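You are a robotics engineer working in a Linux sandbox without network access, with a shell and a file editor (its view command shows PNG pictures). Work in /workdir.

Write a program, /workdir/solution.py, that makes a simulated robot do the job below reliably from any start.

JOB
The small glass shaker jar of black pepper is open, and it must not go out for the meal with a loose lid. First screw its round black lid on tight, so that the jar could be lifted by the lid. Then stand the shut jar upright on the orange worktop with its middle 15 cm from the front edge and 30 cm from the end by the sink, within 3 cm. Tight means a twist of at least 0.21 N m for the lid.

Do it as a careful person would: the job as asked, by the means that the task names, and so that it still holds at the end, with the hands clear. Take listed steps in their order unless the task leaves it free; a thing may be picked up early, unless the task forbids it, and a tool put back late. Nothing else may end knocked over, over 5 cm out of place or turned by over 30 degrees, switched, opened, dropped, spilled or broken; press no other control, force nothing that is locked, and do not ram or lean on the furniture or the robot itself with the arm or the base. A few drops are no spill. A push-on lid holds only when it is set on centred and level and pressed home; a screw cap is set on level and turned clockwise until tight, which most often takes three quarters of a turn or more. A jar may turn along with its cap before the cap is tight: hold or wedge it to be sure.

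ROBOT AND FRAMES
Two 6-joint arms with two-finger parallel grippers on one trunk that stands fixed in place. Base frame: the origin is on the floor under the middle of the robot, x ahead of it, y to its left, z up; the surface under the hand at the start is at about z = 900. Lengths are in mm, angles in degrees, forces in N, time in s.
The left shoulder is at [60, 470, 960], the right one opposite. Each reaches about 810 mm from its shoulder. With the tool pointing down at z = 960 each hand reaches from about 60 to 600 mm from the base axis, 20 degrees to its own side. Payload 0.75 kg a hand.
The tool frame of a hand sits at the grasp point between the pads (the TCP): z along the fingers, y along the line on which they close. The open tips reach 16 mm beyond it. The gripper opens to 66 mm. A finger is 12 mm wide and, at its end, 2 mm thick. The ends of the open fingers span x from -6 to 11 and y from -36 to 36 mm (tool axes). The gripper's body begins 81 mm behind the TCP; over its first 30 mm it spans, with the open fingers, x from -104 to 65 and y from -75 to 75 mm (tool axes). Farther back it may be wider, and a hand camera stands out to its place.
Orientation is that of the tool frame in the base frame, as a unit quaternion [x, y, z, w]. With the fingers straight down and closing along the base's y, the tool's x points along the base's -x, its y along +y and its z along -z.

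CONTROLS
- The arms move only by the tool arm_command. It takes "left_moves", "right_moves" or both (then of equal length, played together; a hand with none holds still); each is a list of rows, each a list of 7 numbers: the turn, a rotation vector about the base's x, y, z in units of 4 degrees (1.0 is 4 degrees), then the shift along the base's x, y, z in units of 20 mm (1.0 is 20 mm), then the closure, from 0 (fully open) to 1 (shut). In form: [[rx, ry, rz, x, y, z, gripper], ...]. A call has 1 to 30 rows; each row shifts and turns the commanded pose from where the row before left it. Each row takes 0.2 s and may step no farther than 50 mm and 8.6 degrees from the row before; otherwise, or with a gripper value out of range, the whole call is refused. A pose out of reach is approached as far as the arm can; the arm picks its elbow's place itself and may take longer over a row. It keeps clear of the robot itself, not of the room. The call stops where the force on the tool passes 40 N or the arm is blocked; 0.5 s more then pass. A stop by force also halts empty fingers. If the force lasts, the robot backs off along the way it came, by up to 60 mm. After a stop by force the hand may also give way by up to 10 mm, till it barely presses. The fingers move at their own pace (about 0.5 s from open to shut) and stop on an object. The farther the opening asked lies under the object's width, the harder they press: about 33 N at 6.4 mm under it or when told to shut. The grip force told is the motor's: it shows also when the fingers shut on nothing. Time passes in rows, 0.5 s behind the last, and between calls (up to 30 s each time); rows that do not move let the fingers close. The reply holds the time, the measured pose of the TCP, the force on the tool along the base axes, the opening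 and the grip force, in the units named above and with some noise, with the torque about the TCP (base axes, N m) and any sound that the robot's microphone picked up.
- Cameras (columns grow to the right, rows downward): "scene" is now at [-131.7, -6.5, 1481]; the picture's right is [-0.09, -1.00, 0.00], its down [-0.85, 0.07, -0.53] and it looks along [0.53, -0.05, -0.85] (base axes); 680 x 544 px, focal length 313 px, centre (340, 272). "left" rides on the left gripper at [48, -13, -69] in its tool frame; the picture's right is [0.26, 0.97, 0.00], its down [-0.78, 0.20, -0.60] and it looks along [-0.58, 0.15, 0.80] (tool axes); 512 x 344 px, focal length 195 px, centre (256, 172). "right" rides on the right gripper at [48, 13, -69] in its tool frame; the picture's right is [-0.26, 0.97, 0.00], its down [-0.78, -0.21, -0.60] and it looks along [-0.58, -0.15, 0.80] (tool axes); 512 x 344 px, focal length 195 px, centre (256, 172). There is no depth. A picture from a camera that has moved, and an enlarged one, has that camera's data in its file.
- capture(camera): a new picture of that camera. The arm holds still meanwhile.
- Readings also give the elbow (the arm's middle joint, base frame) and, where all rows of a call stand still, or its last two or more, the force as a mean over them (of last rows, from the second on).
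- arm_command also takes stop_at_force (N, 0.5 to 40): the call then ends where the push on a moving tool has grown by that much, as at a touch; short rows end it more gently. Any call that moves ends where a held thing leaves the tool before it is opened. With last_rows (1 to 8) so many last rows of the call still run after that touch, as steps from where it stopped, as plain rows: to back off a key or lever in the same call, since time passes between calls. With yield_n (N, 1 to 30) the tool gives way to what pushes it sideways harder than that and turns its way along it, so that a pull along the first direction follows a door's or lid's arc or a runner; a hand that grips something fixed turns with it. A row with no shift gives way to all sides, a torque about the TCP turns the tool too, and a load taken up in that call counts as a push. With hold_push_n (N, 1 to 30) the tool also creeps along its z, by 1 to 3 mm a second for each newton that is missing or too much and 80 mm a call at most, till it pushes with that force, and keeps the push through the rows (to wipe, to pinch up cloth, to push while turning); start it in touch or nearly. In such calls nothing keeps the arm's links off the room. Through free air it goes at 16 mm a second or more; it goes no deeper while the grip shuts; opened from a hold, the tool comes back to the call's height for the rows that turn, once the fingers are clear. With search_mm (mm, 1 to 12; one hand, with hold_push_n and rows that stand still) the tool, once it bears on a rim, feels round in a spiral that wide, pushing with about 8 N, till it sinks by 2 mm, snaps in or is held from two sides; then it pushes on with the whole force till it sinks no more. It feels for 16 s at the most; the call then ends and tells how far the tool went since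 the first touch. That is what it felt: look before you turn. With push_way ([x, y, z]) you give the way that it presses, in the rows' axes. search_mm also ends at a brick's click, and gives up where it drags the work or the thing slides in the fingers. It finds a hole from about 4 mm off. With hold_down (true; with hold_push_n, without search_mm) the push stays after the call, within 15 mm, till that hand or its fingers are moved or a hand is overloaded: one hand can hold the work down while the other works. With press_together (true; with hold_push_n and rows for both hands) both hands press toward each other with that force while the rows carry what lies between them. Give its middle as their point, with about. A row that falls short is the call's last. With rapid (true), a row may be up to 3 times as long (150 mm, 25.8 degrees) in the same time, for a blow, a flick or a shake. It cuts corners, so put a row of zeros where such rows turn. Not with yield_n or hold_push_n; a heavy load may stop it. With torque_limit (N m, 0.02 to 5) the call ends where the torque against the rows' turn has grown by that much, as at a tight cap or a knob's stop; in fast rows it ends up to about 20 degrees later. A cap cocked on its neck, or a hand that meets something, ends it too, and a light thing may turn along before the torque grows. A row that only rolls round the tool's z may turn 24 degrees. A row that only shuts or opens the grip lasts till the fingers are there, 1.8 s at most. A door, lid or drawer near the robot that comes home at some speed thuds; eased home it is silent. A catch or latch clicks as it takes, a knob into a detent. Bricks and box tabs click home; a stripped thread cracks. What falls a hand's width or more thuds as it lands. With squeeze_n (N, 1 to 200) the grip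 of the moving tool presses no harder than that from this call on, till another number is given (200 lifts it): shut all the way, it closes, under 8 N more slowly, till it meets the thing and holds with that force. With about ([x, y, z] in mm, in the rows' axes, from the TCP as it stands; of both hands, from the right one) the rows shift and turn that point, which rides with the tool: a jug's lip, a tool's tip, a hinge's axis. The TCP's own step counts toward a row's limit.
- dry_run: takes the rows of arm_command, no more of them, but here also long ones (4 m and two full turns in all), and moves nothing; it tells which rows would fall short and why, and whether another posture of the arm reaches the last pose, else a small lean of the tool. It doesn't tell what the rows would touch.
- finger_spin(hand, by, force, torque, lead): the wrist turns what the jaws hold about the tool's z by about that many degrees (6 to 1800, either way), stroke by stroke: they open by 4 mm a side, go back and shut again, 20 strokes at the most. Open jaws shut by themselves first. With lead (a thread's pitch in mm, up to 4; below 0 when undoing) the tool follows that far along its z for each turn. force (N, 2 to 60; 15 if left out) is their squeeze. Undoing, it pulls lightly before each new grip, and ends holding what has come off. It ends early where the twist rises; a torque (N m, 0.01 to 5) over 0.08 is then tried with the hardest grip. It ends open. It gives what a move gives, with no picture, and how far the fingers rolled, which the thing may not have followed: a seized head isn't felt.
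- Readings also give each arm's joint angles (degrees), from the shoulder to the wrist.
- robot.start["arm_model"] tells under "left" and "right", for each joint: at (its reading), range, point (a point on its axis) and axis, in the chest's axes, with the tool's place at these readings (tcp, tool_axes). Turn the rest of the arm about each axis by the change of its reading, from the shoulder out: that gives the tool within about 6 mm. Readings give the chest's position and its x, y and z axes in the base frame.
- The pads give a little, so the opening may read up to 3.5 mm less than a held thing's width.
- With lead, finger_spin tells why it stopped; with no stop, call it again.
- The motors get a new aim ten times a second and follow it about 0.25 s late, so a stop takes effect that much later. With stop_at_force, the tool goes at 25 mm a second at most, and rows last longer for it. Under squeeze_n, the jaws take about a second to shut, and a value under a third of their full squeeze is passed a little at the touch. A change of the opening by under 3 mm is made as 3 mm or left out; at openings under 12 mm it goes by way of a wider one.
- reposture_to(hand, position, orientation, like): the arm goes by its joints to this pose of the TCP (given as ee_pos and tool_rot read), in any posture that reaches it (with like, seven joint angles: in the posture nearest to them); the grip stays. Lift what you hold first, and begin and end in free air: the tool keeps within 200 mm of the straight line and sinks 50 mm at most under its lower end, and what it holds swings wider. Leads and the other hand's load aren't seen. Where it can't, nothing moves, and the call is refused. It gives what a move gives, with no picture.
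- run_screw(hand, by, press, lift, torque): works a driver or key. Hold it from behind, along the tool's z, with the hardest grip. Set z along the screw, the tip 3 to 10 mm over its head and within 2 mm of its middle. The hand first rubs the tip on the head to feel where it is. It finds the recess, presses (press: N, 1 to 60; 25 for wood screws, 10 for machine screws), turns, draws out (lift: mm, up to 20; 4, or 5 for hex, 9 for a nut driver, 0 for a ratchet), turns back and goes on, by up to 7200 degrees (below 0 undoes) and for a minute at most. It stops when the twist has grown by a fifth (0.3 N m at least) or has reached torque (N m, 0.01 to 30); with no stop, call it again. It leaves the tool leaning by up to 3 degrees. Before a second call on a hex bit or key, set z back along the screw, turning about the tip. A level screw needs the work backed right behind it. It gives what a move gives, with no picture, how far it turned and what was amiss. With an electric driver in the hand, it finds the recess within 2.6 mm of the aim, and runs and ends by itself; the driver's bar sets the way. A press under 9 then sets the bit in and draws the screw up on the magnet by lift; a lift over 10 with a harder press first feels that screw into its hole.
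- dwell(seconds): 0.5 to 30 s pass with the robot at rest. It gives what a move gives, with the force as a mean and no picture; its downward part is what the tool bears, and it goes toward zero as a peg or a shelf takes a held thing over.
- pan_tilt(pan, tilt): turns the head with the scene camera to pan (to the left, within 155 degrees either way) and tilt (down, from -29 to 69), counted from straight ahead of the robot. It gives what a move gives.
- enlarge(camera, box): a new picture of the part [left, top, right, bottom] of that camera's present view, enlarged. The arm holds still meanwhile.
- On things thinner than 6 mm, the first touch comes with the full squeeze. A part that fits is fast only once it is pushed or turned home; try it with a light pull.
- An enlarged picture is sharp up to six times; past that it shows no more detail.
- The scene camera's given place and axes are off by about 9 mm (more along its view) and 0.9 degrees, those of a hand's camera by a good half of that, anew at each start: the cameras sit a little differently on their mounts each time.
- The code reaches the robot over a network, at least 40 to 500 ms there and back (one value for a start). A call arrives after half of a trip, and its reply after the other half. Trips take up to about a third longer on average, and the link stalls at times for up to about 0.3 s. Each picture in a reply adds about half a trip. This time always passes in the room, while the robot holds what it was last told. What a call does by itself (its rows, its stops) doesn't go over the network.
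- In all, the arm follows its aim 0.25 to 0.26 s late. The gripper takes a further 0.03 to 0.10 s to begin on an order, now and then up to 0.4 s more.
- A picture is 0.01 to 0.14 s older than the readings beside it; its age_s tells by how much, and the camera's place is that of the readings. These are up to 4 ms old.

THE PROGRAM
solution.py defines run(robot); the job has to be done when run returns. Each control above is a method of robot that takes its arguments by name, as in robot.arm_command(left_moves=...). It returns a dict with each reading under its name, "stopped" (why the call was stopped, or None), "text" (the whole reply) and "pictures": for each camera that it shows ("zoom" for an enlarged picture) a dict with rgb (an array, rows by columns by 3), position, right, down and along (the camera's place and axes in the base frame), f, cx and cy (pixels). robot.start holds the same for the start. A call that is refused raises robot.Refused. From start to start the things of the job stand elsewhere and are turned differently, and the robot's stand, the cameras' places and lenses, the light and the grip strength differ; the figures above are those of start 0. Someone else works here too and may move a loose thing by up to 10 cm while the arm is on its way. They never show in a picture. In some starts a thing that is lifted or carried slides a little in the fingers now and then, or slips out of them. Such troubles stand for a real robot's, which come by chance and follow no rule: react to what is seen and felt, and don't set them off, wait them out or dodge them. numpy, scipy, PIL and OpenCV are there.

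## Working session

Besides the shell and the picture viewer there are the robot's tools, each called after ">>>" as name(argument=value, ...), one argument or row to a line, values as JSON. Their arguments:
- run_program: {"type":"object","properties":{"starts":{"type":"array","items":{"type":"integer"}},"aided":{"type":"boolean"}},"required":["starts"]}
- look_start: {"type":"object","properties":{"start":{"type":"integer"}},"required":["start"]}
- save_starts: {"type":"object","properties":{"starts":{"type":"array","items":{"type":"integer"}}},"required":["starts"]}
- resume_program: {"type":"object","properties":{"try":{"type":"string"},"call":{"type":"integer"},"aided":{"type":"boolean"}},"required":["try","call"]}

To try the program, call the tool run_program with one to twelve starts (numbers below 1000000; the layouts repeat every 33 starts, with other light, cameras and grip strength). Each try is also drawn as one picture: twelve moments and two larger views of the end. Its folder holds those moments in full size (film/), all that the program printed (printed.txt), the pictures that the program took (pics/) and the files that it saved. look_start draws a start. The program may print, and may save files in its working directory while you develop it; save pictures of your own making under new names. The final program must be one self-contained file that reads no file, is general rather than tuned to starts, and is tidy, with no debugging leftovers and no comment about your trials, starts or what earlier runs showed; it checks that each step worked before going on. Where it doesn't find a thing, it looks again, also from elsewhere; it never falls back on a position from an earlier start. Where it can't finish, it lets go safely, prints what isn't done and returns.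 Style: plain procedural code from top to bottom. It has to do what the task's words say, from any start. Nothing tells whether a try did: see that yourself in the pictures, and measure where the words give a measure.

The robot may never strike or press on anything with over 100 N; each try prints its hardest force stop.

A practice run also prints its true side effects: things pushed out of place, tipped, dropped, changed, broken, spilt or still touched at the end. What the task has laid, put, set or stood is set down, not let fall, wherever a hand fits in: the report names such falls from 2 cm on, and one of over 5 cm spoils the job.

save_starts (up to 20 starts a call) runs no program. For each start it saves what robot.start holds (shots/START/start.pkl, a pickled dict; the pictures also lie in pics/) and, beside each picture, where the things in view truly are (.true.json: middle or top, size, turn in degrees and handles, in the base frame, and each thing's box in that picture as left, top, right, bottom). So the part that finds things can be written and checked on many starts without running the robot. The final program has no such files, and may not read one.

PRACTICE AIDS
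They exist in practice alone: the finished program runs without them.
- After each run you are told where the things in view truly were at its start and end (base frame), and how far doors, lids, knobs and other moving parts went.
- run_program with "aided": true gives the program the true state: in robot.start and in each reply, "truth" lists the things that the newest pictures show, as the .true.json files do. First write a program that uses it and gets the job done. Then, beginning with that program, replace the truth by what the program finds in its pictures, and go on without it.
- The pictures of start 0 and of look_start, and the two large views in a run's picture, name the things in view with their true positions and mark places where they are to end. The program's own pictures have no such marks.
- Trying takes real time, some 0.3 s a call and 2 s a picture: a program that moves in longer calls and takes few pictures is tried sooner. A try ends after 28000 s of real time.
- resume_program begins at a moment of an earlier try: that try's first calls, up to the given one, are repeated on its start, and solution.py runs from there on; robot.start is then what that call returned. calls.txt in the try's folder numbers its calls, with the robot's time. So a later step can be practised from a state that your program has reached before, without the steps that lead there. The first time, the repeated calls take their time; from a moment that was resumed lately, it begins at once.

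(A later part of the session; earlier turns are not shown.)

```bash
cd /workdir && cat src/d_things.py src/e_arm.py
```

```text
# ---------------------------------------------------------------- finding things in pictures

def fit_mount(camera):
    """A hand camera's true pose in tool axes, from the open fingertips that it shows, or None."""
    points, ahead = [], []
    for side in (-1, 1):
        corners = FINGERTIP * [1, side, 1]
        for a, b, shares in zip(corners, corners[1:], ((0, 0.9, 12), (0.2, 0.8, 6), (0.15, 1, 12))):
            points.append(a + np.linspace(*shares)[:, None] * (b - a))
            ahead.append(points[-1] + 0.01 * side * (b - a))
    points = np.vstack(points)
    normals = unit(project(camera, np.vstack(ahead)) - project(camera, points))[:, ::-1] * [-1, 1]
    red = cv2.GaussianBlur(camera["rgb"][..., 0].astype(np.float32), (0, 0), 0.8)
    shifts = np.mgrid[-18:19:1.5, -12:13:1.5, -21:22:1.5].reshape(3, -1).T
    pixels = project(camera, points - shifts[:, None])
    contrast = sample(np.sqrt(red), pixels + 3 * normals) - sample(np.sqrt(red), pixels - 3 * normals)
    step = np.append(shifts[np.clip(contrast, -4, 4).mean(1).argmax()], np.zeros(3))
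    for reach in (6, 3, 3):
        edges, clear = find_edges(red, project(nudged(camera, step), points), normals, reach, 10)
        fit = least_squares(lambda x: np.append(((project(nudged(camera, x), points) - edges) * normals).sum(1)[clear] / 0.4,
                                                x[3:] / 0.3), step, loss="cauchy")
        step = fit.x
    return nudged(camera, step) if (abs(fit.fun[:-3]) < 2).sum() > 0.7 * len(points) else None


def outline(camera, shape, pose):
    """Points on a round thing's outline in its own axes, and their outward normals in the picture.

    A pose is the foot's place and the lean about x and y."""
    angles = np.radians(np.arange(0, 360, 4))
    circle = np.column_stack([np.cos(angles), np.sin(angles), 0 * angles])
    parts = []
    for rings in shape:
        cloud = np.vstack([radius * circle + height * UP for radius, height in rings])
        pixels = project(camera, placed(cloud, pose)).astype(np.float32)
        hull = cv2.convexHull(pixels, returnPoints=False).ravel()
        hull = np.append(hull, hull[0])
        sides = np.diff(pixels[hull], axis=0).astype(float)
        way = np.append(0, np.cumsum(np.linalg.norm(sides, axis=1)))
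        stations = (np.arange(90) + 0.5) / 90 * way[-1]
        points = np.column_stack([np.interp(stations, way, column) for column in cloud[hull].T])
        parts.append((points, unit(sides[np.searchsorted(way, stations) - 1])[:, ::-1] * [1, -1], pixels[hull]))
    kept = []
    for points, normals, own in parts:
        free = [all(cv2.pointPolygonTest(hull, tuple(pixel), True) < -3 for _, _, hull in parts if hull is not own)
                for pixel in project(camera, placed(points, pose))]
        kept.append((points[free], normals[free]))
    return np.vstack([k[0] for k in kept]), np.vstack([k[1] for k in kept])


def placed(points, pose):
    return points @ turn([pose[3], pose[4], 0]).T * pose[5] + pose[:3]


def fit_round(cameras, shape, foot, doubt, lean=(0, 0)):
    """Fits a pose to the thing's outline against the worktop.

    doubt tells how far off the guess may be: sideways, in height, in lean and in size.
    Also gives the largest share of the outline that a camera shows."""
    guess, doubt = np.array([*foot, *lean, 1.0]), np.repeat(doubt, [2, 1, 2, 1])
    warmth = [cv2.GaussianBlur(c["rgb"][..., 0].astype(np.float32) - c["rgb"][..., 2], (0, 0), 0.7) for c in cameras]

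    def sights(pose):
        for camera, image in zip(cameras, warmth):
            points, normals = outline(camera, shape, pose)
            pixels = project(camera, placed(points, pose))
            grain = max((pose[:3] - camera["place"]) @ camera["axes"][:, 2], 20) / camera["f"]
            least = max(4.0, 0.1 * np.percentile(sample(image, pixels + 3 / grain * normals), 75))
            yield camera, image, points, pixels, normals, grain, least

    grid = np.meshgrid(*[np.linspace(-1.5, 1.5, 13) if d else [0.0] for d in doubt[:3]])
    grid = np.reshape(grid, (3, -1)).T
    score = -0.02 * (grid ** 2).sum(1)
    for camera, image, points, _, normals, grain, least in sights(guess):
        pixels = project(camera, placed(points, guess) + (grid * doubt[:3])[:, None])
        across = max(1 / grain, 1.5) * normals
        score += np.clip((sample(image, pixels + across) - sample(image, pixels - across)) / (4 * least), -1, 1).mean(1)
    x = np.append(grid[score.argmax()], np.zeros(3))
    for reach in (2.5, 1.2, 1.2):
        found = []
        for camera, image, points, pixels, normals, grain, least in sights(guess + x * doubt):
            edges, clear = find_edges(image, pixels, normals, max(reach / grain, 2.5), least)
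            found.append((camera, points[clear], normals[clear] * grain, edges[clear], len(points)))

        def gaps(x):
            return [((project(c, placed(p, guess + x * doubt)) - e) * n).sum(1) for c, p, n, e, _ in found]

        x = least_squares(lambda x: np.append(np.concatenate(gaps(x)) / (0.25 * reach), x), x, loss="cauchy").x
    return guess + x * doubt, max((abs(gap) < 0.7).sum() / sight[4] for gap, sight in zip(gaps(x), found))


def likely_feet(camera, shape, box):
    """The few places within box (x from, to, y from, to) where the thing seems to stand, best first."""
    radius, height = shape[0][-1]
    feet = np.mgrid[box[0]:box[1]:3.0, box[2]:box[3]:3.0, TOP:TOP + 1].reshape(3, -1).T
    worktop = orange(camera["rgb"])
    middle = project(camera, feet + 0.5 * height * UP)
    feet = feet[(sample(worktop, middle) < 0.5) & (middle > 0).all(1) & (middle < worktop.shape[::-1]).all(1)]
    away = unit(flat(feet - camera["place"]))
    across = np.cross(UP, away)
    spots = [(angle, 0) for angle in range(90, 271, 30)]
    if len(shape) == 1:
        spots += [(angle, height) for angle in range(-90, 91, 30)]
    else:
        spots += [(angle, z) for angle in (-90, 90) for z in range(10, 71, 10)]

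    def ring(image, r):
        return np.mean([sample(image, project(camera, feet + r * np.cos(np.radians(angle)) * away
                                              + r * np.sin(np.radians(angle)) * across + z * UP)) for angle, z in spots], axis=0)

    light = camera["rgb"][..., 0].astype(np.float32)
    dark = sample(cv2.blur(light, (3, 3)), project(camera, feet + height * UP)) < 0.7 * ring(light, radius + 8)
    score = ring(worktop, radius + 7) - ring(worktop, radius - 6) - 0.5 * ring(worktop, 0) - 0.5 * ~dark
    score += 0.2 * (ring(worktop, radius + 2) - ring(worktop, radius - 2))
    best = []
    while len(best) < 3 and len(feet) and score.max() > 0.45:
        best.append(feet[score.argmax()])
        score[np.linalg.norm(feet - best[-1], axis=1) < 15] = 0
    return best


def first_border(tiled, across, along):
    """The straight line where the tiles begin along an image's first axis: a point and a way."""
    total = np.cumsum(tiled, axis=0)
    rise = total[30:] - 2 * total[15:-15] + total[:-30]
    first = (rise - 0.2 * total[:-30]).argmax(0)
    points = np.column_stack([across[first + 15] + 0.5, along])[rise[first, np.arange(len(along))] > 6]
    best = []
    for a in points[::10]:
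        for slope in np.arange(-0.1, 0.1, 0.005):
            best = max(best, points[abs((points - a) @ [1, slope]) < 2.5], key=len)
    if len(best) < 120:
        raise Trouble("the worktop's edges were not found")
    line = cv2.fitLine(best.astype(np.float32), cv2.DIST_L2, 0, 0.01, 0.01).ravel().astype(float)
    return line[2:], line[:2] * np.sign(line[1])


def worktop_frame(cameras):
    """The worktop's front corner by the sink, and the ways from it to the back and along the front."""
    warmth = np.max([from_above(c, c["rgb"][..., 0].astype(np.float32) - c["rgb"][..., 2]) for c in cameras], axis=0)
    tiled = np.clip((warmth / np.percentile(warmth, 80) - 0.48) / 0.25, 0, 1)
    front, along = first_border(tiled, MAP_X, MAP_Y)
    end = first_border(tiled.T, MAP_Y, MAP_X)[0][::-1]
    corner = np.append(front + (end - front) @ along * along, TOP)
    ways = np.array([[along[1], -along[0], 0], [along[0], along[1], 0]])
    return corner - TRIM @ ways, ways


# ---------------------------------------------------------------- the arms

def jacobian(rig, hand):
    """How the tool shifts and turns for one degree of each joint, in the present posture."""
    model = rig.robot.start["arm_model"][hand]
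    rotation, shift, axes, points = np.eye(3), np.zeros(3), [], []
    for axis, point, start, angle in zip(model["axis"], model["point"], model["at"], rig.reply[hand + "_joint angles"]):
        axes.append(rotation @ axis)
        points.append(rotation @ point + shift)
        rotation = rotation @ turn(np.multiply(axis, angle - start))
        shift = points[-1] - rotation @ point
    levers = rotation @ model["tcp"] + shift - np.array(points)
    return np.vstack([np.radians(np.cross(axes, levers)).T, np.transpose(axes)])


def read_pose(rig, hand):
    return np.array(rig.reply[hand + "_ee_pos"]), Rotation.from_quat(rig.reply[hand + "_tool_rot"]).as_matrix()


def posture(rig, hand):
    """What the error of the present reading depends on: offsets in the joints and of the whole frame."""
    frame = np.zeros((6, 4))
    frame[:3, :3] = 8 * np.eye(3)
    frame[:, 3] = np.append(np.radians(np.cross(UP, read_pose(rig, hand)[0])), UP)
    return SimpleNamespace(joints=np.array(rig.reply[hand + "_joint angles"]), moves=jacobian(rig, hand), frame=frame)


def likeness(a, b):
    """The covariance of the readings' errors in two postures."""
    fixed = np.array([1.0, 1.0, 0.0, 1.5, 2.0, 2.0, 2.5]) ** 2
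    changing = 0.4 ** 2 * np.exp(-span((a.joints - b.joints) * [1, 1, 0, 1, 0.5, 1, 0.3]) / 150)
    return (a.moves * (fixed + changing)) @ b.moves.T + a.frame @ b.frame.T


def true_pose(rig, hand):
    """The tool's pose: its reading, put right by the errors seen in like postures."""
    place, axes = read_pose(rig, hand)
    fixes = rig.fixes[hand]
    if not fixes:
        return place, axes
    now = posture(rig, hand)
    spread = np.block([[likeness(a, b) for b, _ in fixes] for a, _ in fixes])
    noise = np.outer(np.sqrt(np.arange(len(fixes))[::-1]) + 0.3, [0.3, 0.3, 0.3, 0.1, 0.1, 0.1]).ravel()
    weights = np.linalg.solve(spread + np.diag(noise ** 2), np.concatenate([error for _, error in fixes]))
    error = np.hstack([likeness(now, b) for b, _ in fixes]) @ weights
    return place + error[:3], turn(error[3:]) @ axes


def attitude(hand, place, pitch, swing=0.0):
    """Tool axes that point away from the shoulder, but for a swing to the left, and pitch below the level."""
    x, y, _ = place - SHOULDER[hand]
    return turn((np.degrees(np.arctan2(y, x)) + swing) * UP) @ turn([0, 90 + pitch, 0])


def stretch(hand, place, axes):
    """The way from the shoulder to the wrist at this pose."""
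    return place - WRIST_TO_TCP * axes[:, 2] - SHOULDER[hand]


def reaches(hand, place, axes):
    return span(stretch(hand, place, axes)) < WRIST_REACH - 4


def steepest(hand, places, swing=0.0):
    """The steepest pitch at which the hand reaches all these places."""
    for pitch in PITCHES:
        if all(reaches(hand, place, attitude(hand, place, pitch, swing)) for place in places):
            return pitch
    raise Trouble(f"the {hand} hand does not reach that far")


def command(rig, hand, steps, **options):
    """Plays steps (shift, then turn) at the hand's present closure. Gives why it was stopped, or None."""
    rows = [[*(step[3:] / 4), *(step[:3] / 20), rig.closure[hand]] for step in np.asarray(steps, float)]
    for first in range(0, len(rows), 30):
        before = np.array(rig.reply[hand + "_joint angles"])
        rig.reply = rig.robot.arm_command(**{hand + "_moves": np.array(rows[first:first + 30]).tolist()}, **options)
        went = rig.reply[hand + "_joint angles"] - before
        rig.drive[hand] = np.where(abs(went) > 0.35, np.sign(went), rig.drive[hand])
        if rig.reply["stopped"]:
            break
    return rig.reply["stopped"]


def move(rig, hand, place, axes, pace=30.0):
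    """Takes the tool straight to a pose, by pace mm a row. Short moves allow for the joints' friction."""
    start, start_axes = true_pose(rig, hand)
    way = np.append(place - start, read_pose(rig, hand)[1] @ start_axes.T @ turn_between(start_axes, axes))
    count = int(max(span(way[:3]) / pace, span(way[3:]) / 7.0)) + 1
    path = np.outer(np.arange(count + 1) / count, way)
    for row in path[1:]:
        arm = stretch(hand, start + row[:3], turn(row[3:]) @ start_axes)
        row[:3] -= unit(arm) * max(span(arm) - WRIST_REACH, 0)
    steps = np.diff(path, axis=0)
    if span(way[:3]) < 130 and span(way[3:]) < 20:
        moves = jacobian(rig, hand)
        needed = np.linalg.solve(moves.T @ moves + 0.01 * np.eye(7), moves.T @ way)
        drive = np.where(abs(needed) > 0.08, np.sign(needed), 0.5 * rig.drive[hand])
        steps[0] += moves @ (JOINT_PLAY * (drive - rig.drive[hand]))
        rig.drive[hand] = drive
    if command(rig, hand, steps):
        raise Trouble(f"the {hand} arm was stopped on its way ({rig.reply['stopped']})")


def settle(rig, hand, place, axes, within=1.5):
    """Moves until the tool rests within so many mm of the pose."""
    for _ in range(8):
        move(rig, hand, place, axes, pace=15.0)
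        now, now_axes = true_pose(rig, hand)
        if span((now - place) * [1, 1, 0.6]) < within and span(turn_between(now_axes, axes)) < 0.3 + 0.3 * within:
            return
    if span(now - place) > within + 4:
        raise Trouble(f"the {hand} hand did not get to its place")


def nudge(rig, hand, shift):
    """A fine shift of a tool that points down, made by waist, shoulder and wrist alone, each of which has its own way."""
    moves = jacobian(rig, hand)
    needed = np.zeros(7)
    needed[[0, 1, 5]] = np.linalg.solve(moves[:3, [0, 1, 5]], shift)
    needed[1] *= abs(shift[2]) > 0
    drive = np.where(abs(needed) > 0.04, np.sign(needed), rig.drive[hand])
    needed += 0.6 * JOINT_PLAY * (drive - rig.drive[hand])
    rig.drive[hand] = drive
    return command(rig, hand, [moves @ needed])


def set_grip(rig, hand, gap, squeeze=200):
    """Opens or shuts the fingers toward a gap, and gives the gap that they reach."""
    rig.closure[hand] = float(np.clip(1 - gap / OPEN, 0, 1))
    command(rig, hand, np.zeros((3, 6)), squeeze_n=squeeze)
    return rig.reply[hand + "_finger_gap"]


def rest(rig):
    rig.reply = rig.robot.dwell(seconds=0.5)


# ---------------------------------------------------------------- looking

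def scene_view(rig, point=None, width=113):
    """A new picture of the scene camera: all of it, or the part around a point."""
    if point is None:
        camera = camera_of(rig.robot.capture(camera="scene")["pictures"]["scene"])
    else:
        size = np.array([width, round(0.8 * width)])
        corner = np.clip(project(rig.scene, point) - size / 2, 0, rig.scene["rgb"].shape[1::-1] - size).astype(int)
        camera = camera_of(rig.robot.enlarge(camera="scene", box=[*corner.tolist(), *(corner + size).tolist()])["pictures"]["zoom"])
    return dict(camera, place=rig.scene["place"], axes=rig.scene["axes"])


def hand_view(rig, hand):
    """A new picture of a hand camera, at the pose where it is thought to be."""
    rest(rig)
    camera = camera_of(rig.robot.capture(camera=hand)["pictures"][hand])
    if hand not in rig.mount:
        return camera
    place, axes = true_pose(rig, hand)
    return dict(camera, place=place + axes @ rig.mount[hand]["place"], axes=axes @ rig.mount[hand]["axes"])


def note_fix(rig, hand, view):
    """Keeps the error of the hand's present reading, as its located camera tells it."""
    axes = view["axes"] @ rig.mount[hand]["axes"].T
    place = view["place"] - axes @ rig.mount[hand]["place"]
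    read, read_axes = read_pose(rig, hand)
    rig.fixes[hand].append((posture(rig, hand), np.append(place - read, turn_between(read_axes, axes))))


def take_fix(rig, hand):
    """Locates the hand on the map. Gives its camera's view, or None if that didn't match."""
    view = hand_view(rig, hand)
    view = locate_camera(rig.pattern, view) or locate_camera(rig.pattern, view, rough=True)
    if view:
        note_fix(rig, hand, view)
    return view


def draw_map(rig, tiles):
    """Lays the scene camera's close views on the worktop."""
    tiles = [dict(tile, place=rig.scene["place"], axes=rig.scene["axes"]) for tile in tiles]
    details, seen = zip(*map(speckle, tiles))
    rig.pattern = (sum(details) / np.maximum(sum(seen), 1)).astype(np.float32)
    return tiles
```

```bash
cd /workdir && cat src/f_steps.py
```

```text
def look_from(rig, hand, spot):
    place = np.array([*spot, CLEAR])
    move(rig, hand, place, attitude(hand, place, steepest(hand, [place])))


def park(rig, hand):
    """Takes a hand that is clear of everything out of the scene camera's way."""
    place = SHOULDER[hand] + [250, 0, 170]
    if span(true_pose(rig, hand)[0] - place) > 50:
        move(rig, hand, place, attitude(hand, place, 90, SIDE_SWING), pace=40.0)


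def calibrate(rig, hand):
    """Finds how the camera sits on the hand, and gives a view of it that is located on the map."""
    rig.mount.pop(hand, None)
    for spot in LOOKOUTS[hand]:
        look_from(rig, hand, spot)
        view = hand_view(rig, hand)
        place, axes = read_pose(rig, hand)
        mount = fit_mount(dict(view, place=(view["place"] - place) @ axes, axes=axes.T @ view["axes"]))
        view = locate_camera(rig.pattern, view, rough=True)
        if mount and view:
            rig.mount[hand] = mount
            note_fix(rig, hand, view)
            park(rig, hand)
            return view
    raise Trouble(f"the {hand} hand's camera could not be located")


def find(rig, name, shapes, least, size_doubt=0.0):
    """The pose of a thing that stands on the worktop, sought with the scene camera and then with the hands'."""
    box = [rig.corner[0], rig.corner[0] + 320, rig.corner[1], rig.corner[1] + 950]
    for hand, spot in [(None, None)] + [(hand, spot) for hand in HANDS for spot in LOOKOUTS[hand]]:
        if hand:
            look_from(rig, hand, spot)
        view = take_fix(rig, hand) if hand else scene_view(rig)
        if hand:
            park(rig, hand)
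        best, best_share = None, least
        for foot in likely_feet(view, shapes[0], box) if view else []:
            close = view if hand else scene_view(rig, foot + 40 * UP)
            for shape in shapes:
                pose, share = fit_round([close], shape, foot, (5, 0, 0, size_doubt))
                if share > best_share:
                    best, best_share = pose, share
            if best_share > least + 0.2:
                break
        if best is not None:
            return best
    raise Trouble(f"the {name} was not found standing on the worktop")


def find_jar(rig):
    return find(rig, "jar", [JAR, SHUT], 0.45)[:3]


def survey(rig):
    """Maps the worktop, sets the map's scale by the lid's size and finds the jar's place."""
    for hand in HANDS:
        park(rig, hand)
    rig.reply = rig.robot.pan_tilt(pan=4, tilt=46)
    rest(rig)
    rig.scene = camera_of(rig.robot.capture(camera="scene")["pictures"]["scene"])
    rig.corner, ways = worktop_frame([rig.scene])
    spots = [(110, 110), (110, 380), (110, 650), (110, 900), (420, 150), (420, 500), (420, 850)]
    tiles = draw_map(rig, [scene_view(rig, rig.corner + spot @ ways, int(0.43 * rig.scene["f"])) for spot in spots])
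    rig.scene["axes"] = scene_tilt(rig.scene["place"], [calibrate(rig, hand) for hand in HANDS]) @ rig.scene["axes"]
    draw_map(rig, tiles)
    size = find(rig, "lid", [LID], 0.7, size_doubt=0.03)[5]
    rig.scene["place"][2] = TOP + (rig.scene["place"][2] - TOP) / size
    rig.corner, rig.ways = worktop_frame(draw_map(rig, tiles))
    rig.fixes = {hand: [] for hand in HANDS}
    rig.goal = rig.corner + GOAL @ rig.ways


def close_views(rig, hand, point):
    """Locates the hand, and gives the views of a point that it and the scene camera have."""
    return [view for view in (take_fix(rig, hand), scene_view(rig, point)) if view]


def bare_share(views, point, radius):
    """How much of a level disc some view shows as bare worktop."""
    disc = point + radius * np.array([turn(angle * UP)[0] * share for angle in range(0, 360, 30) for share in (0.5, 1)])
    shares = [0.0]
    for view in views:
        pixels = project(view, disc)
        inside = (pixels > 0).all(1) & (pixels < view["rgb"].shape[1::-1]).all(1)
        shares.append(np.mean(inside & (sample(orange(view["rgb"]), pixels) > 0.7)))
    return max(shares)


def check_place(views, name, shape, foot):
    """Where a standing thing is exactly, if it is still about where it was."""
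    pose, share = fit_round(views, shape, foot, (4, 0, 0, 0))
    if share < 0.4 or bare_share(views, pose[:3] + 10 * UP, 13) > 0.2:
        raise Trouble(f"the {name} is no longer where it was")
    return pose[:3]


def lid_sits(views, jar):
    """Whether the lid is level and down on the jar's neck."""
    pose, share = fit_round(views, LID, jar + (SEAT + 2) * UP, (0.7, 6, 6, 0))
    return share > 0.38 and -5.5 < pose[2] - TOP - SEAT < 2.5 and span(pose[3:5]) < 7


# ---------------------------------------------------------------- handling

def come_over(rig, hand, point, axes):
    """Brings the open hand from a clear height to 60 mm before the point."""
    if not rig.fixes[hand]:
        look_from(rig, hand, LOOKOUTS[hand][0])
        take_fix(rig, hand)
    before = point - axes @ PAD - 60 * axes[:, 2]
    move(rig, hand, flat(before) + max(CLEAR, before[2]) * UP, axes)


def reach_for(rig, hand, point, axes):
    """Puts the open pads on both sides of the point."""
    settle(rig, hand, point - axes @ PAD - 20 * axes[:, 2], axes, within=2.5)
    settle(rig, hand, point - axes @ PAD, axes, within=1.2)


def grasp(rig, hand, name, foot):
    """Shuts the fingers gently and then hard, and notes where the thing's foot is in the tool."""
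    set_grip(rig, hand, 0, squeeze=10)
    if not 35.5 < set_grip(rig, hand, 0) < 45:
        raise Trouble(f"the {hand} hand has missed the {name}")
    place, axes = true_pose(rig, hand)
    rig.held[hand] = (foot - place) @ axes * [1, 0, 1]


def held_foot(rig, hand):
    """Where the foot of the held thing is now."""
    if rig.reply[hand + "_finger_gap"] < 25:
        raise Trouble(f"the {hand} hand has lost what it held")
    place, axes = true_pose(rig, hand)
    return place + axes @ rig.held[hand]


def check_hold(rig, hand, shape, views, axes):
    """Measures how the thing now sits in the fingers. Gives the axes, turned so that it is upright with them."""
    place, now = true_pose(rig, hand)
    lean = np.degrees(np.cross(UP, now @ axes.T @ UP))[:2]
    pose, share = fit_round(views, shape, held_foot(rig, hand), (3, 4, 4, 0), lean)
    if share < 0.3:
        raise Trouble(f"what the {hand} hand holds has slid out of place")
    rig.held[hand] = (pose[:3] - place) @ now
    slid = np.append(pose[3:5] - lean, 0) @ now[:, 1]
    return axes @ turn([0, -slid, 0]) if abs(slid) > 3 else axes


def touch_down(rig, hand):
    """Lowers the hand in small steps until the worktop bears what it holds, then eases off."""
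    lag = 0.0
    for _ in range(30):
        height = held_foot(rig, hand)[2]
        if command(rig, hand, [[0, 0, -2, 0, 0, 0]]):
            return
        lag = 0.0 if height - held_foot(rig, hand)[2] > 0.8 else lag + 2
        if lag >= (4 if height < TOP + 1.5 else 12):
            command(rig, hand, [[0, 0, lag, 0, 0, 0]])
            return
    raise Trouble("the worktop was not felt")


def release(rig, hand):
    """Opens the fingers, at first just a little."""
    set_grip(rig, hand, 47)
    rig.held.pop(hand, None)
    set_grip(rig, hand, OPEN)


def withdraw(rig, hand):
    """Draws the open hand back and up to a clear height."""
    place, axes = true_pose(rig, hand)
    if place[2] < CLEAR - 25:
        place = place - 60 * axes[:, 2]
        move(rig, hand, place, axes, pace=10.0)
    if place[2] < CLEAR - 10:
        move(rig, hand, flat(place) + (CLEAR + 10) * UP, axes)


def carry_jar(rig, hand, target, axes):
    """Carries the held jar low over the worktop and stands it at the target, where the tool has these axes."""
    start, start_axes = held_foot(rig, hand), true_pose(rig, hand)[1]
    legs = int(span(target - start) / 70) + 1
    for share in np.arange(legs + 1) / legs:
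        now = turn(share * turn_between(start_axes, axes)) @ start_axes
        foot = start + share * (target - start) + 16 * UP
        move(rig, hand, foot - now @ rig.held[hand], now, pace=10.0 if share else 4.0)
        take_fix(rig, hand)
        if held_foot(rig, hand)[2] < TOP + 10:
            move(rig, hand, foot - now @ rig.held[hand], now, pace=4.0)
    axes = check_hold(rig, hand, SHUT, [scene_view(rig, target + 60 * UP)], axes)
    move(rig, hand, target + 7 * UP - axes @ rig.held[hand], axes, pace=3.0)
    touch_down(rig, hand)
    release(rig, hand)
    withdraw(rig, hand)
    park(rig, hand)


# ---------------------------------------------------------------- the job

def plan_lid_grasp(lid, jar):
    """The steepest pitch, and a swing, with which the left hand takes the lid clear of the jar and reaches its mouth."""
    for pitch in PITCHES[PITCHES.index(steepest("left", [flat(jar) + (CLEAR + 20) * UP])):]:
        options = []
        for swing in range(-40, 141, 10):
            axes = attitude("left", lid, pitch, swing)
            points = lid + 12 * UP + (GRIPPER - PAD) @ axes.T - jar
            points = np.vstack([points - back * axes[:, 2] for back in (0, 30, 60)])
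            room = np.maximum(np.linalg.norm(points[:, :2], axis=1) - 22, points[:, 2] - MOUTH).min()
            if room > 14 and reaches("left", flat(lid - 60 * axes[:, 2]) + CLEAR * UP, axes):
                options.append((min(room, 35) - 0.05 * abs(swing), swing))
        if options:
            return pitch, max(options)[1]
    raise Trouble("the left hand cannot get at the lid")


def take_lid(rig, jar):
    """Picks the lid up from the worktop. Gives the pitch at which it is level."""
    lid = find(rig, "lid", [LID], 0.7)[:3]
    pitch, swing = plan_lid_grasp(lid, jar)
    axes = attitude("left", lid, pitch, swing)
    come_over(rig, "left", lid + 12 * UP, axes)
    for near in (True, False):
        views = close_views(rig, "left", lid)
        lid = check_place(views, "lid", LID, lid)
        if bare_share(views + [scene_view(rig, jar)], jar + 10 * UP, 13) > 0.3:
            raise Trouble("the jar is no longer where it was")
        if near:
            settle(rig, "left", lid + 12 * UP - axes @ PAD - 45 * axes[:, 2], axes, within=6)
    reach_for(rig, "left", lid + 12 * UP, axes)
    grasp(rig, "left", "lid", lid)
    withdraw(rig, "left")
    return pitch


def lower_lid(rig, mouth):
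    """Lowers the lid, kept centred, until it is down on the neck or rests lightly on the rim."""
    lag = 0.0
    for _ in range(50):
        miss = held_foot(rig, "left") - mouth
        entered, centred = miss[2] < -2, span(flat(miss)) < 0.6
        rests = lag > (3.5 if miss[2] < 2 else 9)
        if miss[2] < -8.5 or rests and (centred or entered) and miss[2] < 4:
            return
        down = 1.8 * (not rests and (miss[2] > 3.5 or entered or centred))
        if nudge(rig, "left", -0.7 * flat(miss) - down * UP):
            break
        sunk = miss[2] + mouth[2] - held_foot(rig, "left")[2]
        lag = 0.0 if sunk > 1 else lag + down
    raise Trouble("the lid could not be set on the jar's mouth")


def set_lid_on(rig, jar, pitch):
    """Sets the held lid on the neck of the standing jar."""
    axes = attitude("left", jar, pitch)
    beyond = -25 * unit(flat(axes[:, 0]))
    move(rig, "left", flat(jar + beyond) + CLEAR * UP, axes)
    settle(rig, "left", jar + beyond + (MOUTH + 35) * UP - axes @ rig.held["left"], axes, within=5)
    views = close_views(rig, "left", jar + 90 * UP)
    jar = check_place(views, "jar", JAR, jar)
    axes = check_hold(rig, "left", LID, views, axes)
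    settle(rig, "left", jar + (MOUTH + 14) * UP - axes @ rig.held["left"], axes)
    views = close_views(rig, "left", jar + 70 * UP)
    if span(check_place(views, "jar", JAR, jar) - jar) > 2:
        raise Trouble("the jar has been moved")
    check_hold(rig, "left", LID, views, axes)
    lower_lid(rig, jar + MOUTH * UP)
    release(rig, "left")
    withdraw(rig, "left")
    park(rig, "left")


def cap_jar(rig):
    """Sees to it that the lid sits on the jar's neck. Gives the jar's foot."""
    for _ in range(4):
        jar = find_jar(rig)
        views = [scene_view(rig, jar + 60 * UP)]
        if lid_sits(views, jar):
            return jar
        set_lid_on(rig, jar, take_lid(rig, jar))
    raise Trouble("the lid does not sit on the jar's neck")


def workplace(rig, jar):
    """The nearest place where the right hand can hold the jar while the left stands upright over it."""
    def room(place):
        back = (place - rig.corner) @ rig.ways[0]
        return min(497 - span(flat(place - SHOULDER["left"])), 748 - span(flat(place - SHOULDER["right"])), back - 35, 180 - back)

    if room(jar) > 0:
        return jar
    places = [rig.corner + (back, along) @ rig.ways for back in range(50, 170, 10) for along in range(200, 900, 10)]
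    return min(places, key=lambda place: span(place - jar) + 20 * max(18 - room(place), 0))


def bring_jar(rig, jar):
    """Moves the jar to the workplace, if need be, with the left hand from above. Gives its foot."""
    target = workplace(rig, jar)
    if target is jar:
        return jar
    pitch = steepest("left", [flat(jar) + CLEAR * UP, flat(target) + CLEAR * UP])
    axes = attitude("left", jar, pitch)
    come_over(rig, "left", jar + MOUTH * UP, axes)
    jar = check_place(close_views(rig, "left", jar + 60 * UP), "jar", SHUT, jar)
    settle(rig, "left", jar + WAIST * UP - axes @ PAD - 65 * axes[:, 2], axes, within=2.5)
    reach_for(rig, "left", jar + WAIST * UP, axes)
    grasp(rig, "left", "jar", jar)
    carry_jar(rig, "left", target, attitude("left", target, pitch))
    jar = cap_jar(rig)
    if span(jar - target) > 15:
        raise Trouble("the jar is not at the workplace")
    return jar


def hold_jar(rig, jar):
    """Grips the standing jar from the side with the right hand."""
    if not rig.fixes["right"]:
        look_from(rig, "right", LOOKOUTS["right"][0])
        take_fix(rig, "right")
    axes = attitude("right", jar, SIDE_PITCH, SIDE_SWING)
    ahead = unit(flat(axes[:, 2]))
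    between = flat(jar - 150 * ahead) + CLEAR * UP
    move(rig, "right", between, attitude("right", between, 45, SIDE_SWING + 10))
    take_fix(rig, "right")
    for back, rise in ((100, 40), (55, 10)):
        jar = check_place([scene_view(rig, jar + 50 * UP)], "jar", SHUT, jar)
        settle(rig, "right", jar + (WAIST + rise) * UP - back * ahead, axes, within=rise / 4)
        take_fix(rig, "right")
    jar = check_place([scene_view(rig, jar + 50 * UP)], "jar", SHUT, jar)
    settle(rig, "right", jar + WAIST * UP - 3 * ahead, axes)
    grasp(rig, "right", "jar", jar)


def turn_lid(rig, twists):
    """One clockwise stroke of up to half a turn, pressing lightly. Gives whether the lid came tight.

    twists gathers the readings; the first ones, of the free thread, tell the friction."""
    axis, turned = read_pose(rig, "left")[1][:, 2], 0
    while turned < 180:
        net = np.array(twists) - min(np.median(twists[:5] or [0]), 0.12)
        if len(net) > 1 and net[-2:].min() > 1.8 * TIGHT or len(net) > 9 and net[-10:].min() > 1.1 * TIGHT:
            return True
        step = 5 if len(net) and net[-1] > 0.5 * TIGHT else 15
        if command(rig, "left", [np.append(np.zeros(3), step / 2 * axis)] * 2, hold_push_n=3):
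            raise Trouble("the left hand was stopped while it turned the lid")
        turned += step
        twists.append(-read_pose(rig, "left")[1][:, 2] @ rig.reply["left_torque"])
    return False


def screw_lid(rig):
    """Turns the lid, stroke by stroke, until it is tight on the jar that the right hand holds."""
    twists = []
    axes = attitude("left", held_foot(rig, "right"), 90, 140)
    for _ in range(5):
        lid = held_foot(rig, "right") + SEAT * UP
        come_over(rig, "left", lid + 10 * UP, axes)
        pose, share = fit_round(close_views(rig, "left", lid), LID, lid, (3, 2, 0, 0))
        if share < 0.3:
            raise Trouble("the lid is not to be seen on the jar")
        reach_for(rig, "left", flat(pose[:3]) + (TOP + SEAT + 8) * UP + axes[:, 0] * PAD[0], axes)
        grasp(rig, "left", "lid", lid)
        tight = turn_lid(rig, twists)
        release(rig, "left")
        withdraw(rig, "left")
        if tight:
            park(rig, "left")
            return
    raise Trouble("the lid does not come tight")
```

```bash
cd /workdir && cat src/dev.py src/dev2.py e8.py lg.py; cat lib.py mont.py
```

```text
import pickle,time,traceback
np.set_printoptions(precision=1,suppress=True,linewidth=220)
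LOG=[];TR={};DUMP={};RIG=[];LINES=[]
def note(*a):LINES.append(' '.join(map(str,(len(LOG),)+a)))
def say(*a):note(*a);print(*a)
def tr():return [(*map(int,TR[k]['centre']),TR[k]['tilt'],int(TR[k]['yaw'])) for k in('lid','spice jar') if k in TR]
class Spy:
    def __init__(s,robot):
        s._r=robot;s.start=robot.start;s.Refused=robot.Refused
        for t in robot.start.get('truth',[]):TR[t['name']]=t
    def __getattr__(s,n):
        def f(**k):
            r=getattr(s._r,n)(**k)
            for t in r.get('truth',[]):TR[t['name']]=t
            LOG.append((n,k,{a:b for a,b in r.items() if a!='pictures'}))
            ex=[l for l in r['text'].split('\n') if not l.startswith(('left_','right_','chest','head','clock','left joints','right joints','taken'))]
            if ex and n not in('enlarge','capture'):say('   #',len(LOG),n,ex)
            return r
        return f
def _fmt(v):
    if isinstance(v,np.ndarray):return str(v) if v.ndim==1 else 'R'+str(v[:,2]*57.3)
    if isinstance(v,float):return '%.2f'%v
    if isinstance(v,tuple):return '('+' '.join(map(_fmt,v))+')'
    if isinstance(v,dict):return 'view%d'%len(v.get('points',[]))
    if isinstance(v,list):
        for n in('LID','JAR','SHUT'):
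            if v is globals()[n]:return n
        return '['+' '.join(map(_fmt,v))+']'
    return '' if isinstance(v,SimpleNamespace) else str(v)
def _wrap(n,loud=False):
    if n not in globals():return
    g=globals()[n]
    def f(*a,**k):
        if loud:note('>>',n,*map(_fmt,a))
        if n=='take_fix':b=true_pose(*a)
        r=g(*a,**k);x=''
        if n=='take_fix':c=true_pose(*a);x=_fmt((c[0],c[1],c[0]-b[0],turn_between(b[1],c[1])))
        if n=='fit_round':DUMP[len(LOG),len(LINES)]=([dict(c,rgb=cv2.imencode('.jpg',c['rgb'],[1,95])[1]) for c in a[0]],a[1:],r);x=_fmt(r[0][:3]-a[2])+' %.3f '%r[0][5]+str(tr())
        if n=='lower_lid':x=_fmt(held_foot(a[0],'left')-a[1])
        if n=='touch_down':x=_fmt(held_foot(*a))
        note('  ',n,*map(_fmt,a),'->',_fmt(r),x);return r
    globals()[n]=f
for _n in 'take_fix fit_round bare_share lid_sits plan_lid_grasp lower_lid touch_down turn_lid set_grip check_hold'.split():_wrap(_n)
for _n in 'survey take_lid set_lid_on bring_jar hold_jar screw_lid carry_jar let_go straighten_lid find'.split():_wrap(_n,True)
if 'run' in globals():main=run
def run(robot):
    try: main(Spy(robot))
    except Exception: say(traceback.format_exc()[-600:])
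    finally: pickle.dump((LOG,DUMP),open('log.pkl','wb'));open('notes.txt','w').write('\n'.join(LINES))
def checkpoint(rig,name):
    d=dict(vars(rig));d.pop('robot');d['model']=rig.robot.start['arm_model'];pickle.dump(d,open(name+'.pkl','wb'));print('CHECKPOINT',name,len(LOG))
def restore(robot,f):
    d=pickle.load(open(f,'rb'));robot.start['arm_model']=d['model'];rig=SimpleNamespace(**d,robot=robot);return rig
def draw(name,cam,sh,p,k=2):
    pts,_=outline(cam,sh,p);im=cv2.resize(cam['rgb'][:,:,::-1],None,fx=k,fy=k,interpolation=cv2.INTER_CUBIC)
    for u in project(cam,placed(pts,p)):cv2.circle(im,tuple((u*k).astype(int)),1,(0,255,0),-1)
    cv2.imwrite(f'd{len(LOG):03d}_{name}.png',im);DUMP[len(LOG),name]=(cam,p)
def main(robot):
    rig=SimpleNamespace(robot=robot,reply=robot.start,mount={},held={},fixes={h:[] for h in HANDS},closure={h:0. for h in HANDS},drive={h:np.zeros(7) for h in HANDS})
    RIG.append(rig)
    survey(rig);jar=cap_jar(rig);jar=bring_jar(rig,jar);hold_jar(rig,jar);screw_lid(rig)
    carry_jar(rig,'right',rig.goal,attitude('right',rig.goal,SIDE_PITCH,SIDE_SWING))
    jar=find_jar(rig);say('END',jar-rig.goal,lid_sits([scene_view(rig,jar+60*UP)],jar))
import pickle,numpy as np,sys
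from scipy.spatial.transform import Rotation as R
np.set_printoptions(precision=1,suppress=True,linewidth=250)
L,D=pickle.load(open(f'runs/{sys.argv[1]}/log.pkl','rb'));a=int(sys.argv[2]);b=int(sys.argv[3])
for i,(n,k,r) in list(enumerate(L,1))[a-1:b]:
    t={t['name']:t for t in r.get('truth',[])}
    tr=[(*map(int,t[x]['centre']),t[x]['tilt'],int(t[x]['yaw'])) for x in('lid','spice jar') if x in t]
    if n=='arm_command':
        h='left' if 'left_moves' in k else 'right';m=np.array(k[h+'_moves']);s=m.sum(0)
        print(i,h[0],len(m),s[3:6]*20,s[:3]*4,{x[:6]:y for x,y in k.items() if 'moves' not in x} or '',r[h+'_ee_pos'],np.array(r[h+'_joint angles'])[[0,1,3,4,5,6]],np.array(r[h+'_contact_force']).round(),r[h+'_torque'][2],r[h+'_finger_gap'],*tr,(r['stopped'] or '')[:90])
    elif n!='dwell':print(i,n,k.get('camera',''),*tr)
import pickle,json,glob,numpy as np,cv2,os
from scipy.spatial.transform import Rotation as Rot
from mont import mont
np.set_printoptions(precision=2,suppress=True,linewidth=170)
def shot(s):
    st=pickle.load(open(f'shots/{s}/start.pkl','rb'))
    th={}
    for c in ['left','right','scene']:
        for t in json.load(open(f'shots/{s}/pics/000_{c}.true.json'))['things']: th[t['name']]=t
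    return st,th
def load(f):
    f=f.replace('.png','').replace('.json','')
    p=json.load(open(f+'.json'))
    for k in ('position','right','down','along'): p[k]=np.array(p[k],float)
    p['rgb']=cv2.imread(f+'.png')[:,:,::-1].copy()
    return p
def proj(p,X):
    d=np.asarray(X,float)-p['position']
    z=d@p['along']
    return np.stack([p['cx']+p['f']*(d@p['right'])/z,p['cy']+p['f']*(d@p['down'])/z],-1)
def rect(p,x0,x1,y0,y1,step=1.,z=900):
    xs=np.arange(x1,x0,-step);ys=np.arange(y1,y0,-step)
    X=np.stack(np.broadcast_arrays(xs[:,None],ys[None,:],z),-1).astype(float)
    uv=proj(p,X).astype(np.float32)-0.5
    uv[(X-p['position'])@p['along']<1]=-10
    return cv2.remap(p['rgb'],uv[...,0],uv[...,1],cv2.INTER_LINEAR)
def corner(th):
    t=th['right end of the worktop']['top']; return np.array([t[0]-410,t[1]-330])
import sys,cv2,numpy as np
def mont(files,out,cols=3,scale=1.0,labels=None):
    ims=[cv2.imread(f) if isinstance(f,str) else f for f in files]
    h=max(i.shape[0] for i in ims);w=max(i.shape[1] for i in ims)
    rows=(len(ims)+cols-1)//cols
    M=np.zeros((rows*h,cols*w,3),np.uint8)
    for k,i in enumerate(ims):
        i=i.copy()
        if labels: cv2.putText(i,str(labels[k]),(5,20),0,0.6,(0,255,255),2)
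        M[k//cols*h:k//cols*h+i.shape[0],k%cols*w:k%cols*w+i.shape[1]]=i
    if scale!=1: M=cv2.resize(M,None,fx=scale,fy=scale,interpolation=cv2.INTER_AREA if scale<1 else cv2.INTER_CUBIC)
    cv2.imwrite(out,M)
if __name__=='__main__':
    mont(sys.argv[4:],sys.argv[1],int(sys.argv[2]),float(sys.argv[3]),[f.split('/')[-3]+'/'+f.split('/')[-1] if f.count('/')>1 else f for f in sys.argv[4:]])
```

```bash
cd /workdir && python3 lg.py 019_start30 55 92; cat runs/019_start30/printed.txt
```

```text
55 capture left (370, 52, 1046, 1, -78) (357, 71, 950, 0, -38)
56 enlarge scene (370, 52, 1046, 1, -78) (357, 71, 950, 0, -38)
57 l 3 [-16.   17.4 -21.8] [ 0.4 -0.7 -0.7]  [351.4, 71.7, 1036.0] [53.7  6.7 91.7  0.3 50.7 -3.8] [ 10. -14.   4.] 0.0 37.6 (355, 72, 1024, 0, -79) (357, 71, 950, 0, -38) 
58 l 1 [ 6.6 -3.1 -5.9] [-0.1  1.2  1.3]  [352.8, 71.4, 1038.2] [53.6  6.6 91.5  0.5 50.5 -3.2] [-7.  8. -4.] -0.04 37.6 (356, 72, 1027, 1, -78) (357, 71, 950, 0, -38) 
59 l 1 [-0.3 -0.2 -3.8] [ 0.9  0.2 -0.7]  [353.2, 71.2, 1036.9] [53.4  6.8 91.5  0.8 50.5 -3.8] [-9. 10. -6.] 0.01 37.6 (356, 71, 1026, 1, -79) (357, 71, 950, 0, -38) 
61 capture left (356, 71, 1026, 1, -79) (357, 71, 950, 0, -38)
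62 enlarge scene (357, 71, 1026, 1, -79) (357, 71, 950, 0, -38)
63 l 1 [-0.3 -0.  -1.8] [ 0.3  0.2 -0. ]  [352.6, 71.3, 1035.7] [53.4  6.9 91.3  1.1 50.9 -3.9] [-9. 11. -4.] 0.07 37.6 (355, 71, 1025, 1, -79) (357, 71, 950, 0, -38) 
64 l 1 [ 0.3 -0.3 -1.8] [0.1 0.1 0. ]  [353.1, 71.2, 1034.8] [53.4  7.1 91.3  0.9 50.9 -3.9] [-6.  8. -2.] 0.03 37.6 (356, 72, 1024, 0, -79) (357, 71, 950, 0, -38) 
65 l 1 [-0.  -0.3 -1.8] [ 0.2  0.1 -0. ]  [354.1, 70.8, 1032.0] [53.4  7.5 91.2  0.8 50.9 -3.9] [-8. 13. -6.] -0.01 37.6 (357, 71, 1021, 0, -79) (357, 71, 950, 0, -38) 
66 l 1 [-2.  -1.  -1.8] [ 0.3  0.2 -0.3]  [353.5, 69.4, 1030.5] [53.6  7.9 90.8  0.7 51.3 -3.8] [-9. 12. -6.] -0.05 37.6 (356, 70, 1019, 1, -79) (357, 71, 950, 0, -38) 
67 l 1 [-0.2  0.8 -1.8] [0.4 0.3 0. ]  [353.3, 69.0, 1030.3] [53.6  7.9 90.8  0.7 51.3 -3.7] [0. 3. 2.] -0.06 37.6 (356, 69, 1019, 1, -79) (357, 71, 950, 0, -38) 
68 l 1 [ 1.6  2.4 -1.8] [0.4 0.3 0.3]  [351.9, 69.9, 1029.2] [53.6  8.  90.8  0.8 51.8 -3.8] [-6.  5. -1.] 0.04 37.6 (355, 70, 1018, 1, -79) (357, 71, 950, 0, -38) 
69 l 1 [ 1.   0.4 -1.8] [0.2 0.1 0.1]  [353.2, 70.4, 1027.6] [53.5  8.1 90.8  0.8 51.8 -3.9] [-2.  4.  0.] -0.03 37.6 (356, 71, 1016, 1, -79) (357, 71, 950, 0, -38) 
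70 l 1 [ 0.1  0.  -1.8] [0.2 0.2 0. ]  [353.8, 70.8, 1027.1] [53.4  8.2 90.8  0.9 51.8 -3.9] [-2.  1.  3.] -0.03 37.6 (356, 71, 1016, 2, -79) (357, 71, 950, 0, -38) 
71 l 1 [-1.9 -1.5 -1.8] [ 0.2  0.2 -0.3]  [353.2, 71.0, 1023.5] [53.4  8.6 90.8  0.8 52.  -3.8] [-4.  8. -3.] 0.01 37.6 (356, 72, 1012, 2, -79) (357, 71, 950, 0, -38) 
72 l 1 [ 0.8 -1.2  0.8] [-0.4 -0.3 -0. ]  [353.1, 70.6, 1023.2] [53.5  8.6 90.8  0.8 51.9 -3.8] [-0.  2.  3.] -0.01 37.6 (356, 71, 1012, 2, -79) (357, 71, 950, 0, -38) 
73 l 1 [ 0.3 -0.3 -1.8] [0.1 0.1 0. ]  [353.5, 69.9, 1023.1] [53.5  8.6 90.8  0.8 51.8 -3.8] [-1.  0.  4.] 0.0 37.6 (356, 71, 1012, 2, -79) (357, 71, 950, 0, -38) 
74 l 1 [-0.6  1.  -2.3] [0.5 0.4 0. ]  [353.1, 69.6, 1021.1] [53.5  8.9 90.8  1.1 51.7 -3.9] [-3.  3.  3.] 0.04 37.6 (356, 70, 1010, 2, -79) (357, 71, 950, 0, -38) 
75 l 1 [ 2.   1.7 -0.1] [0.  0.  0.3]  [355.0, 71.3, 1020.4] [53.3  9.  90.8  0.7 51.8 -3.7] [-4.  7. -3.] -0.01 37.6 (358, 72, 1009, 2, -78) (357, 71, 950, 0, -38) 
76 l 1 [-2.7 -2.1  0. ] [-0.  -0.  -0.4]  [353.6, 69.9, 1019.2] [53.4  9.1 90.8  0.9 51.9 -3.8] [-5.  9. -2.] -0.02 37.6 (356, 71, 1008, 3, -79) (357, 71, 950, 0, -38) 
77 l 1 [ 0.   0.2 -1.8] [0.2 0.2 0. ]  [353.3, 69.7, 1019.0] [53.5  9.1 90.8  0.7 51.9 -3.6] [0. 2. 3.] 0.02 37.6 (356, 71, 1008, 3, -79) (357, 71, 950, 0, -38) 
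78 l 1 [ 0.2  0.3 -1.8] [0.2 0.2 0. ]  [352.6, 70.8, 1015.5] [53.5  9.4 90.8  0.7 52.3 -3.6] [-6. 10. -4.] 0.03 37.6 (355, 71, 1004, 3, -79) (356, 71, 950, 1, -38) 
79 l 1 [ 1.4 -1.4 -1.3] [-0.2 -0.2  0. ]  [353.1, 70.1, 1013.5] [53.5  9.7 90.8  0.7 52.2 -3.6] [-6.  9. -1.] 0.02 37.6 (356, 71, 1002, 3, -79) (357, 71, 950, 1, -38) 
80 l 1 [ 0.5 -0.2 -1.8] [0.1 0.1 0. ]  [353.8, 69.2, 1013.2] [53.5  9.8 90.8  0.7 51.9 -3.6] [-3.  5.  2.] -0.02 37.6 (356, 70, 1002, 3, -79) (357, 71, 950, 0, -38) 
81 l 1 [-0.6  1.2 -2.3] [0.5 0.4 0. ]  [354.4, 69.2, 1011.8] [53.5 10.  90.8  0.6 51.9 -3.6] [-4.  7. -2.] -0.03 37.6 (357, 70, 1000, 3, -79) (357, 71, 950, 0, -38) 
82 l 3 [0. 0. 0.] [0. 0. 0.] {'squeez': 200} [353.9, 68.5, 1011.0] [53.6 10.1 90.8  0.8 51.8 -3.5] [ 4. -7.  4.] 0.05 47.5 (336, 11, 921, 90, -126) (376, -18, 921, 90, -126) 
83 l 3 [0. 0. 0.] [0. 0. 0.] {'squeez': 200} [353.6, 68.9, 1011.0] [53.6 10.1 90.8  0.7 52.  -3.5] [-5.  7. -5.] 0.01 65.5 (317, -14, 921, 90, 54) (357, -43, 921, 91, -124) 
84 l 7 [-13.   24.7  64.2] [-1.1 -0.6  0.5]  [344.0, 91.4, 1059.0] [52.8  4.8 88.3  0.9 60.4 -3.8] [-0. -2. -8.] 0.02 65.5 (318, -12, 920, 90, 51) (357, -43, 921, 90, -126) 
85 l 12 [-17.1 377.8  72.7] [ 6.1 26.7 78.5]  [326.6, 470.7, 1150.1] [  0.5 -17.4  90.8  -0.9 103.2  23.6] [-9. -1. -9.] 0.0 65.5 (357, -43, 921, 90, -126) 
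86 capture scene (357, -43, 921, 90, -126)
87 l 9 [  74.6 -237.7  -79.7] [  2.4   3.2 -61. ]  [402.0, 236.2, 1069.4] [35.  11.3 73.7 -1.4 95.5 -2. ] [-12.   9.  -7.] 0.05 65.5 (318, -12, 920, 90, 51) (357, -43, 921, 90, -126) 
89 capture left (318, -12, 920, 90, 51) (357, -43, 921, 90, -126)
90 l 9 [-72.5 235.1  61.7] [-1.9 -1.9 61. ]  [332.6, 465.8, 1131.7] [  1.7 -15.9  93.1  -1.1 101.5  24.4] [10. -1.  4.] 0.0 65.5 (357, -43, 921, 90, -126) 
91 l 6 [128.9 -83.1 -61.6] [  0.9   1.1 -37.1]  [451.7, 387.6, 1069.2] [12.2  7.8 78.5 -0.6 93.4 -0.8] [-14.   3.  -5.] 0.06 65.5 (357, -43, 921, 90, -126) 
 "solution.py", line 959, in main
    survey(rig);jar=cap_jar(rig);jar=bring_jar(rig,jar);hold_jar(rig,jar);screw_lid(rig)
                    ~~~~~~~^^^^^
  File "solution.py", line 810, in cap_jar
    jar = find_jar(rig)
  File "solution.py", line 585, in find_jar
    return find(rig, "jar", [JAR, SHUT], 0.45)[:3]
           ~~~~^^^^^^^^^^^^^^^^^^^^^^^^^^^^^^^
  File "solution.py", line 942, in f
    r=g(*a,**k);x=''
  File "solution.py", line 581, in find
    raise Trouble(f"the {name} was not found standing on the worktop")
<run_path>.Trouble: the jar was not found standing on the worktop
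```

```bash
cd /workdir && grep -n "carry_jar" runs/019_start21/notes.txt runs/019_start0/notes.txt; tail -22 runs/019_start0/notes.txt
```

```text
runs/019_start21/notes.txt:82:151 >> carry_jar  right [400.1  16.6 900. ] R[ 9.8 56.  -7. ]
runs/019_start21/notes.txt:89:    carry_jar(rig,'right',rig.goal,attitude('right',rig.goal,SIDE_PITCH,SIDE_SWING))
runs/019_start21/notes.txt:93:  File "solution.py", line 725, in carry_jar
runs/019_start0/notes.txt:56:92 >> carry_jar  left [403.1 171.3 900. ] R[  0.   -0.  -57.3]
runs/019_start0/notes.txt:61:    carry_jar(rig, "left", target, attitude("left", target, pitch))
runs/019_start0/notes.txt:65:  File "solution.py", line 725, in carry_jar
82 >> bring_jar  [428.6 222.3 900. ]
85    take_fix  left -> view598 ([ 420.   224.  1075.9] R[ -0.5  -0.5 -57.3] [ 1.4 -1.6  0.5] [-0.1  0.1 -0.2])
86    fit_round [view598 view0] SHUT [428.6 222.3 900. ] (4 0 0 0) -> ([428.2 222.2 900.    0.    0.    1. ] 0.84) [-0.5 -0.1  0. ] 1.000 [(427, 232, 997, 0, -84), (427, 232, 950, 0, 19)]
86    bare_share [view598 view0] [428.2 222.2 910. ] 13 -> 0.04 
91    set_grip  left 0 -> 42.30 
92    set_grip  left 0 -> 41.90 
92 >> carry_jar  left [403.1 171.3 900. ] R[  0.   -0.  -57.3]
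95    take_fix  left -> view288 ([430.9 221.4 990.8] R[  0.1  -0.2 -57.3] [ 0.2 -0.4  0.9] [-0.2 -0.   0. ])
98    take_fix  left -> view311 ([404.8 173.7 991.9] R[  1.    0.1 -57.3] [-0.2 -0.3 -0. ] [ 0.1 -0.1  0.1])
99    fit_round [view0] SHUT [406.1 173.9 920.8] (3 4 4 0) [ 0.1 -1. ] -> ([406.1 172.6 918.1   0.2   2.5   1. ] 0.28) [ 0.  -1.3 -2.7] 1.000 [(406, 181, 998, 1, -98), (406, 182, 950, 1, 6)]
99 solution.py", line 842, in bring_jar
    carry_jar(rig, "left", target, attitude("left", target, pitch))
    ~~~~~~~~~^^^^^^^^^^^^^^^^^^^^^^^^^^^^^^^^^^^^^^^^^^^^^^^^^^^^^^
  File "solution.py", line 942, in f
    r=g(*a,**k);x=''
  File "solution.py", line 725, in carry_jar
    axes = check_hold(rig, hand, SHUT, [scene_view(rig, target + 60 * UP)], axes)
  File "solution.py", line 942, in f
    r=g(*a,**k);x=''
  File "solution.py", line 677, in check_hold
    raise Trouble(f"what the {hand} hand holds has slid out of place")
<run_path>.Trouble: what the left hand holds has slid out of place
```

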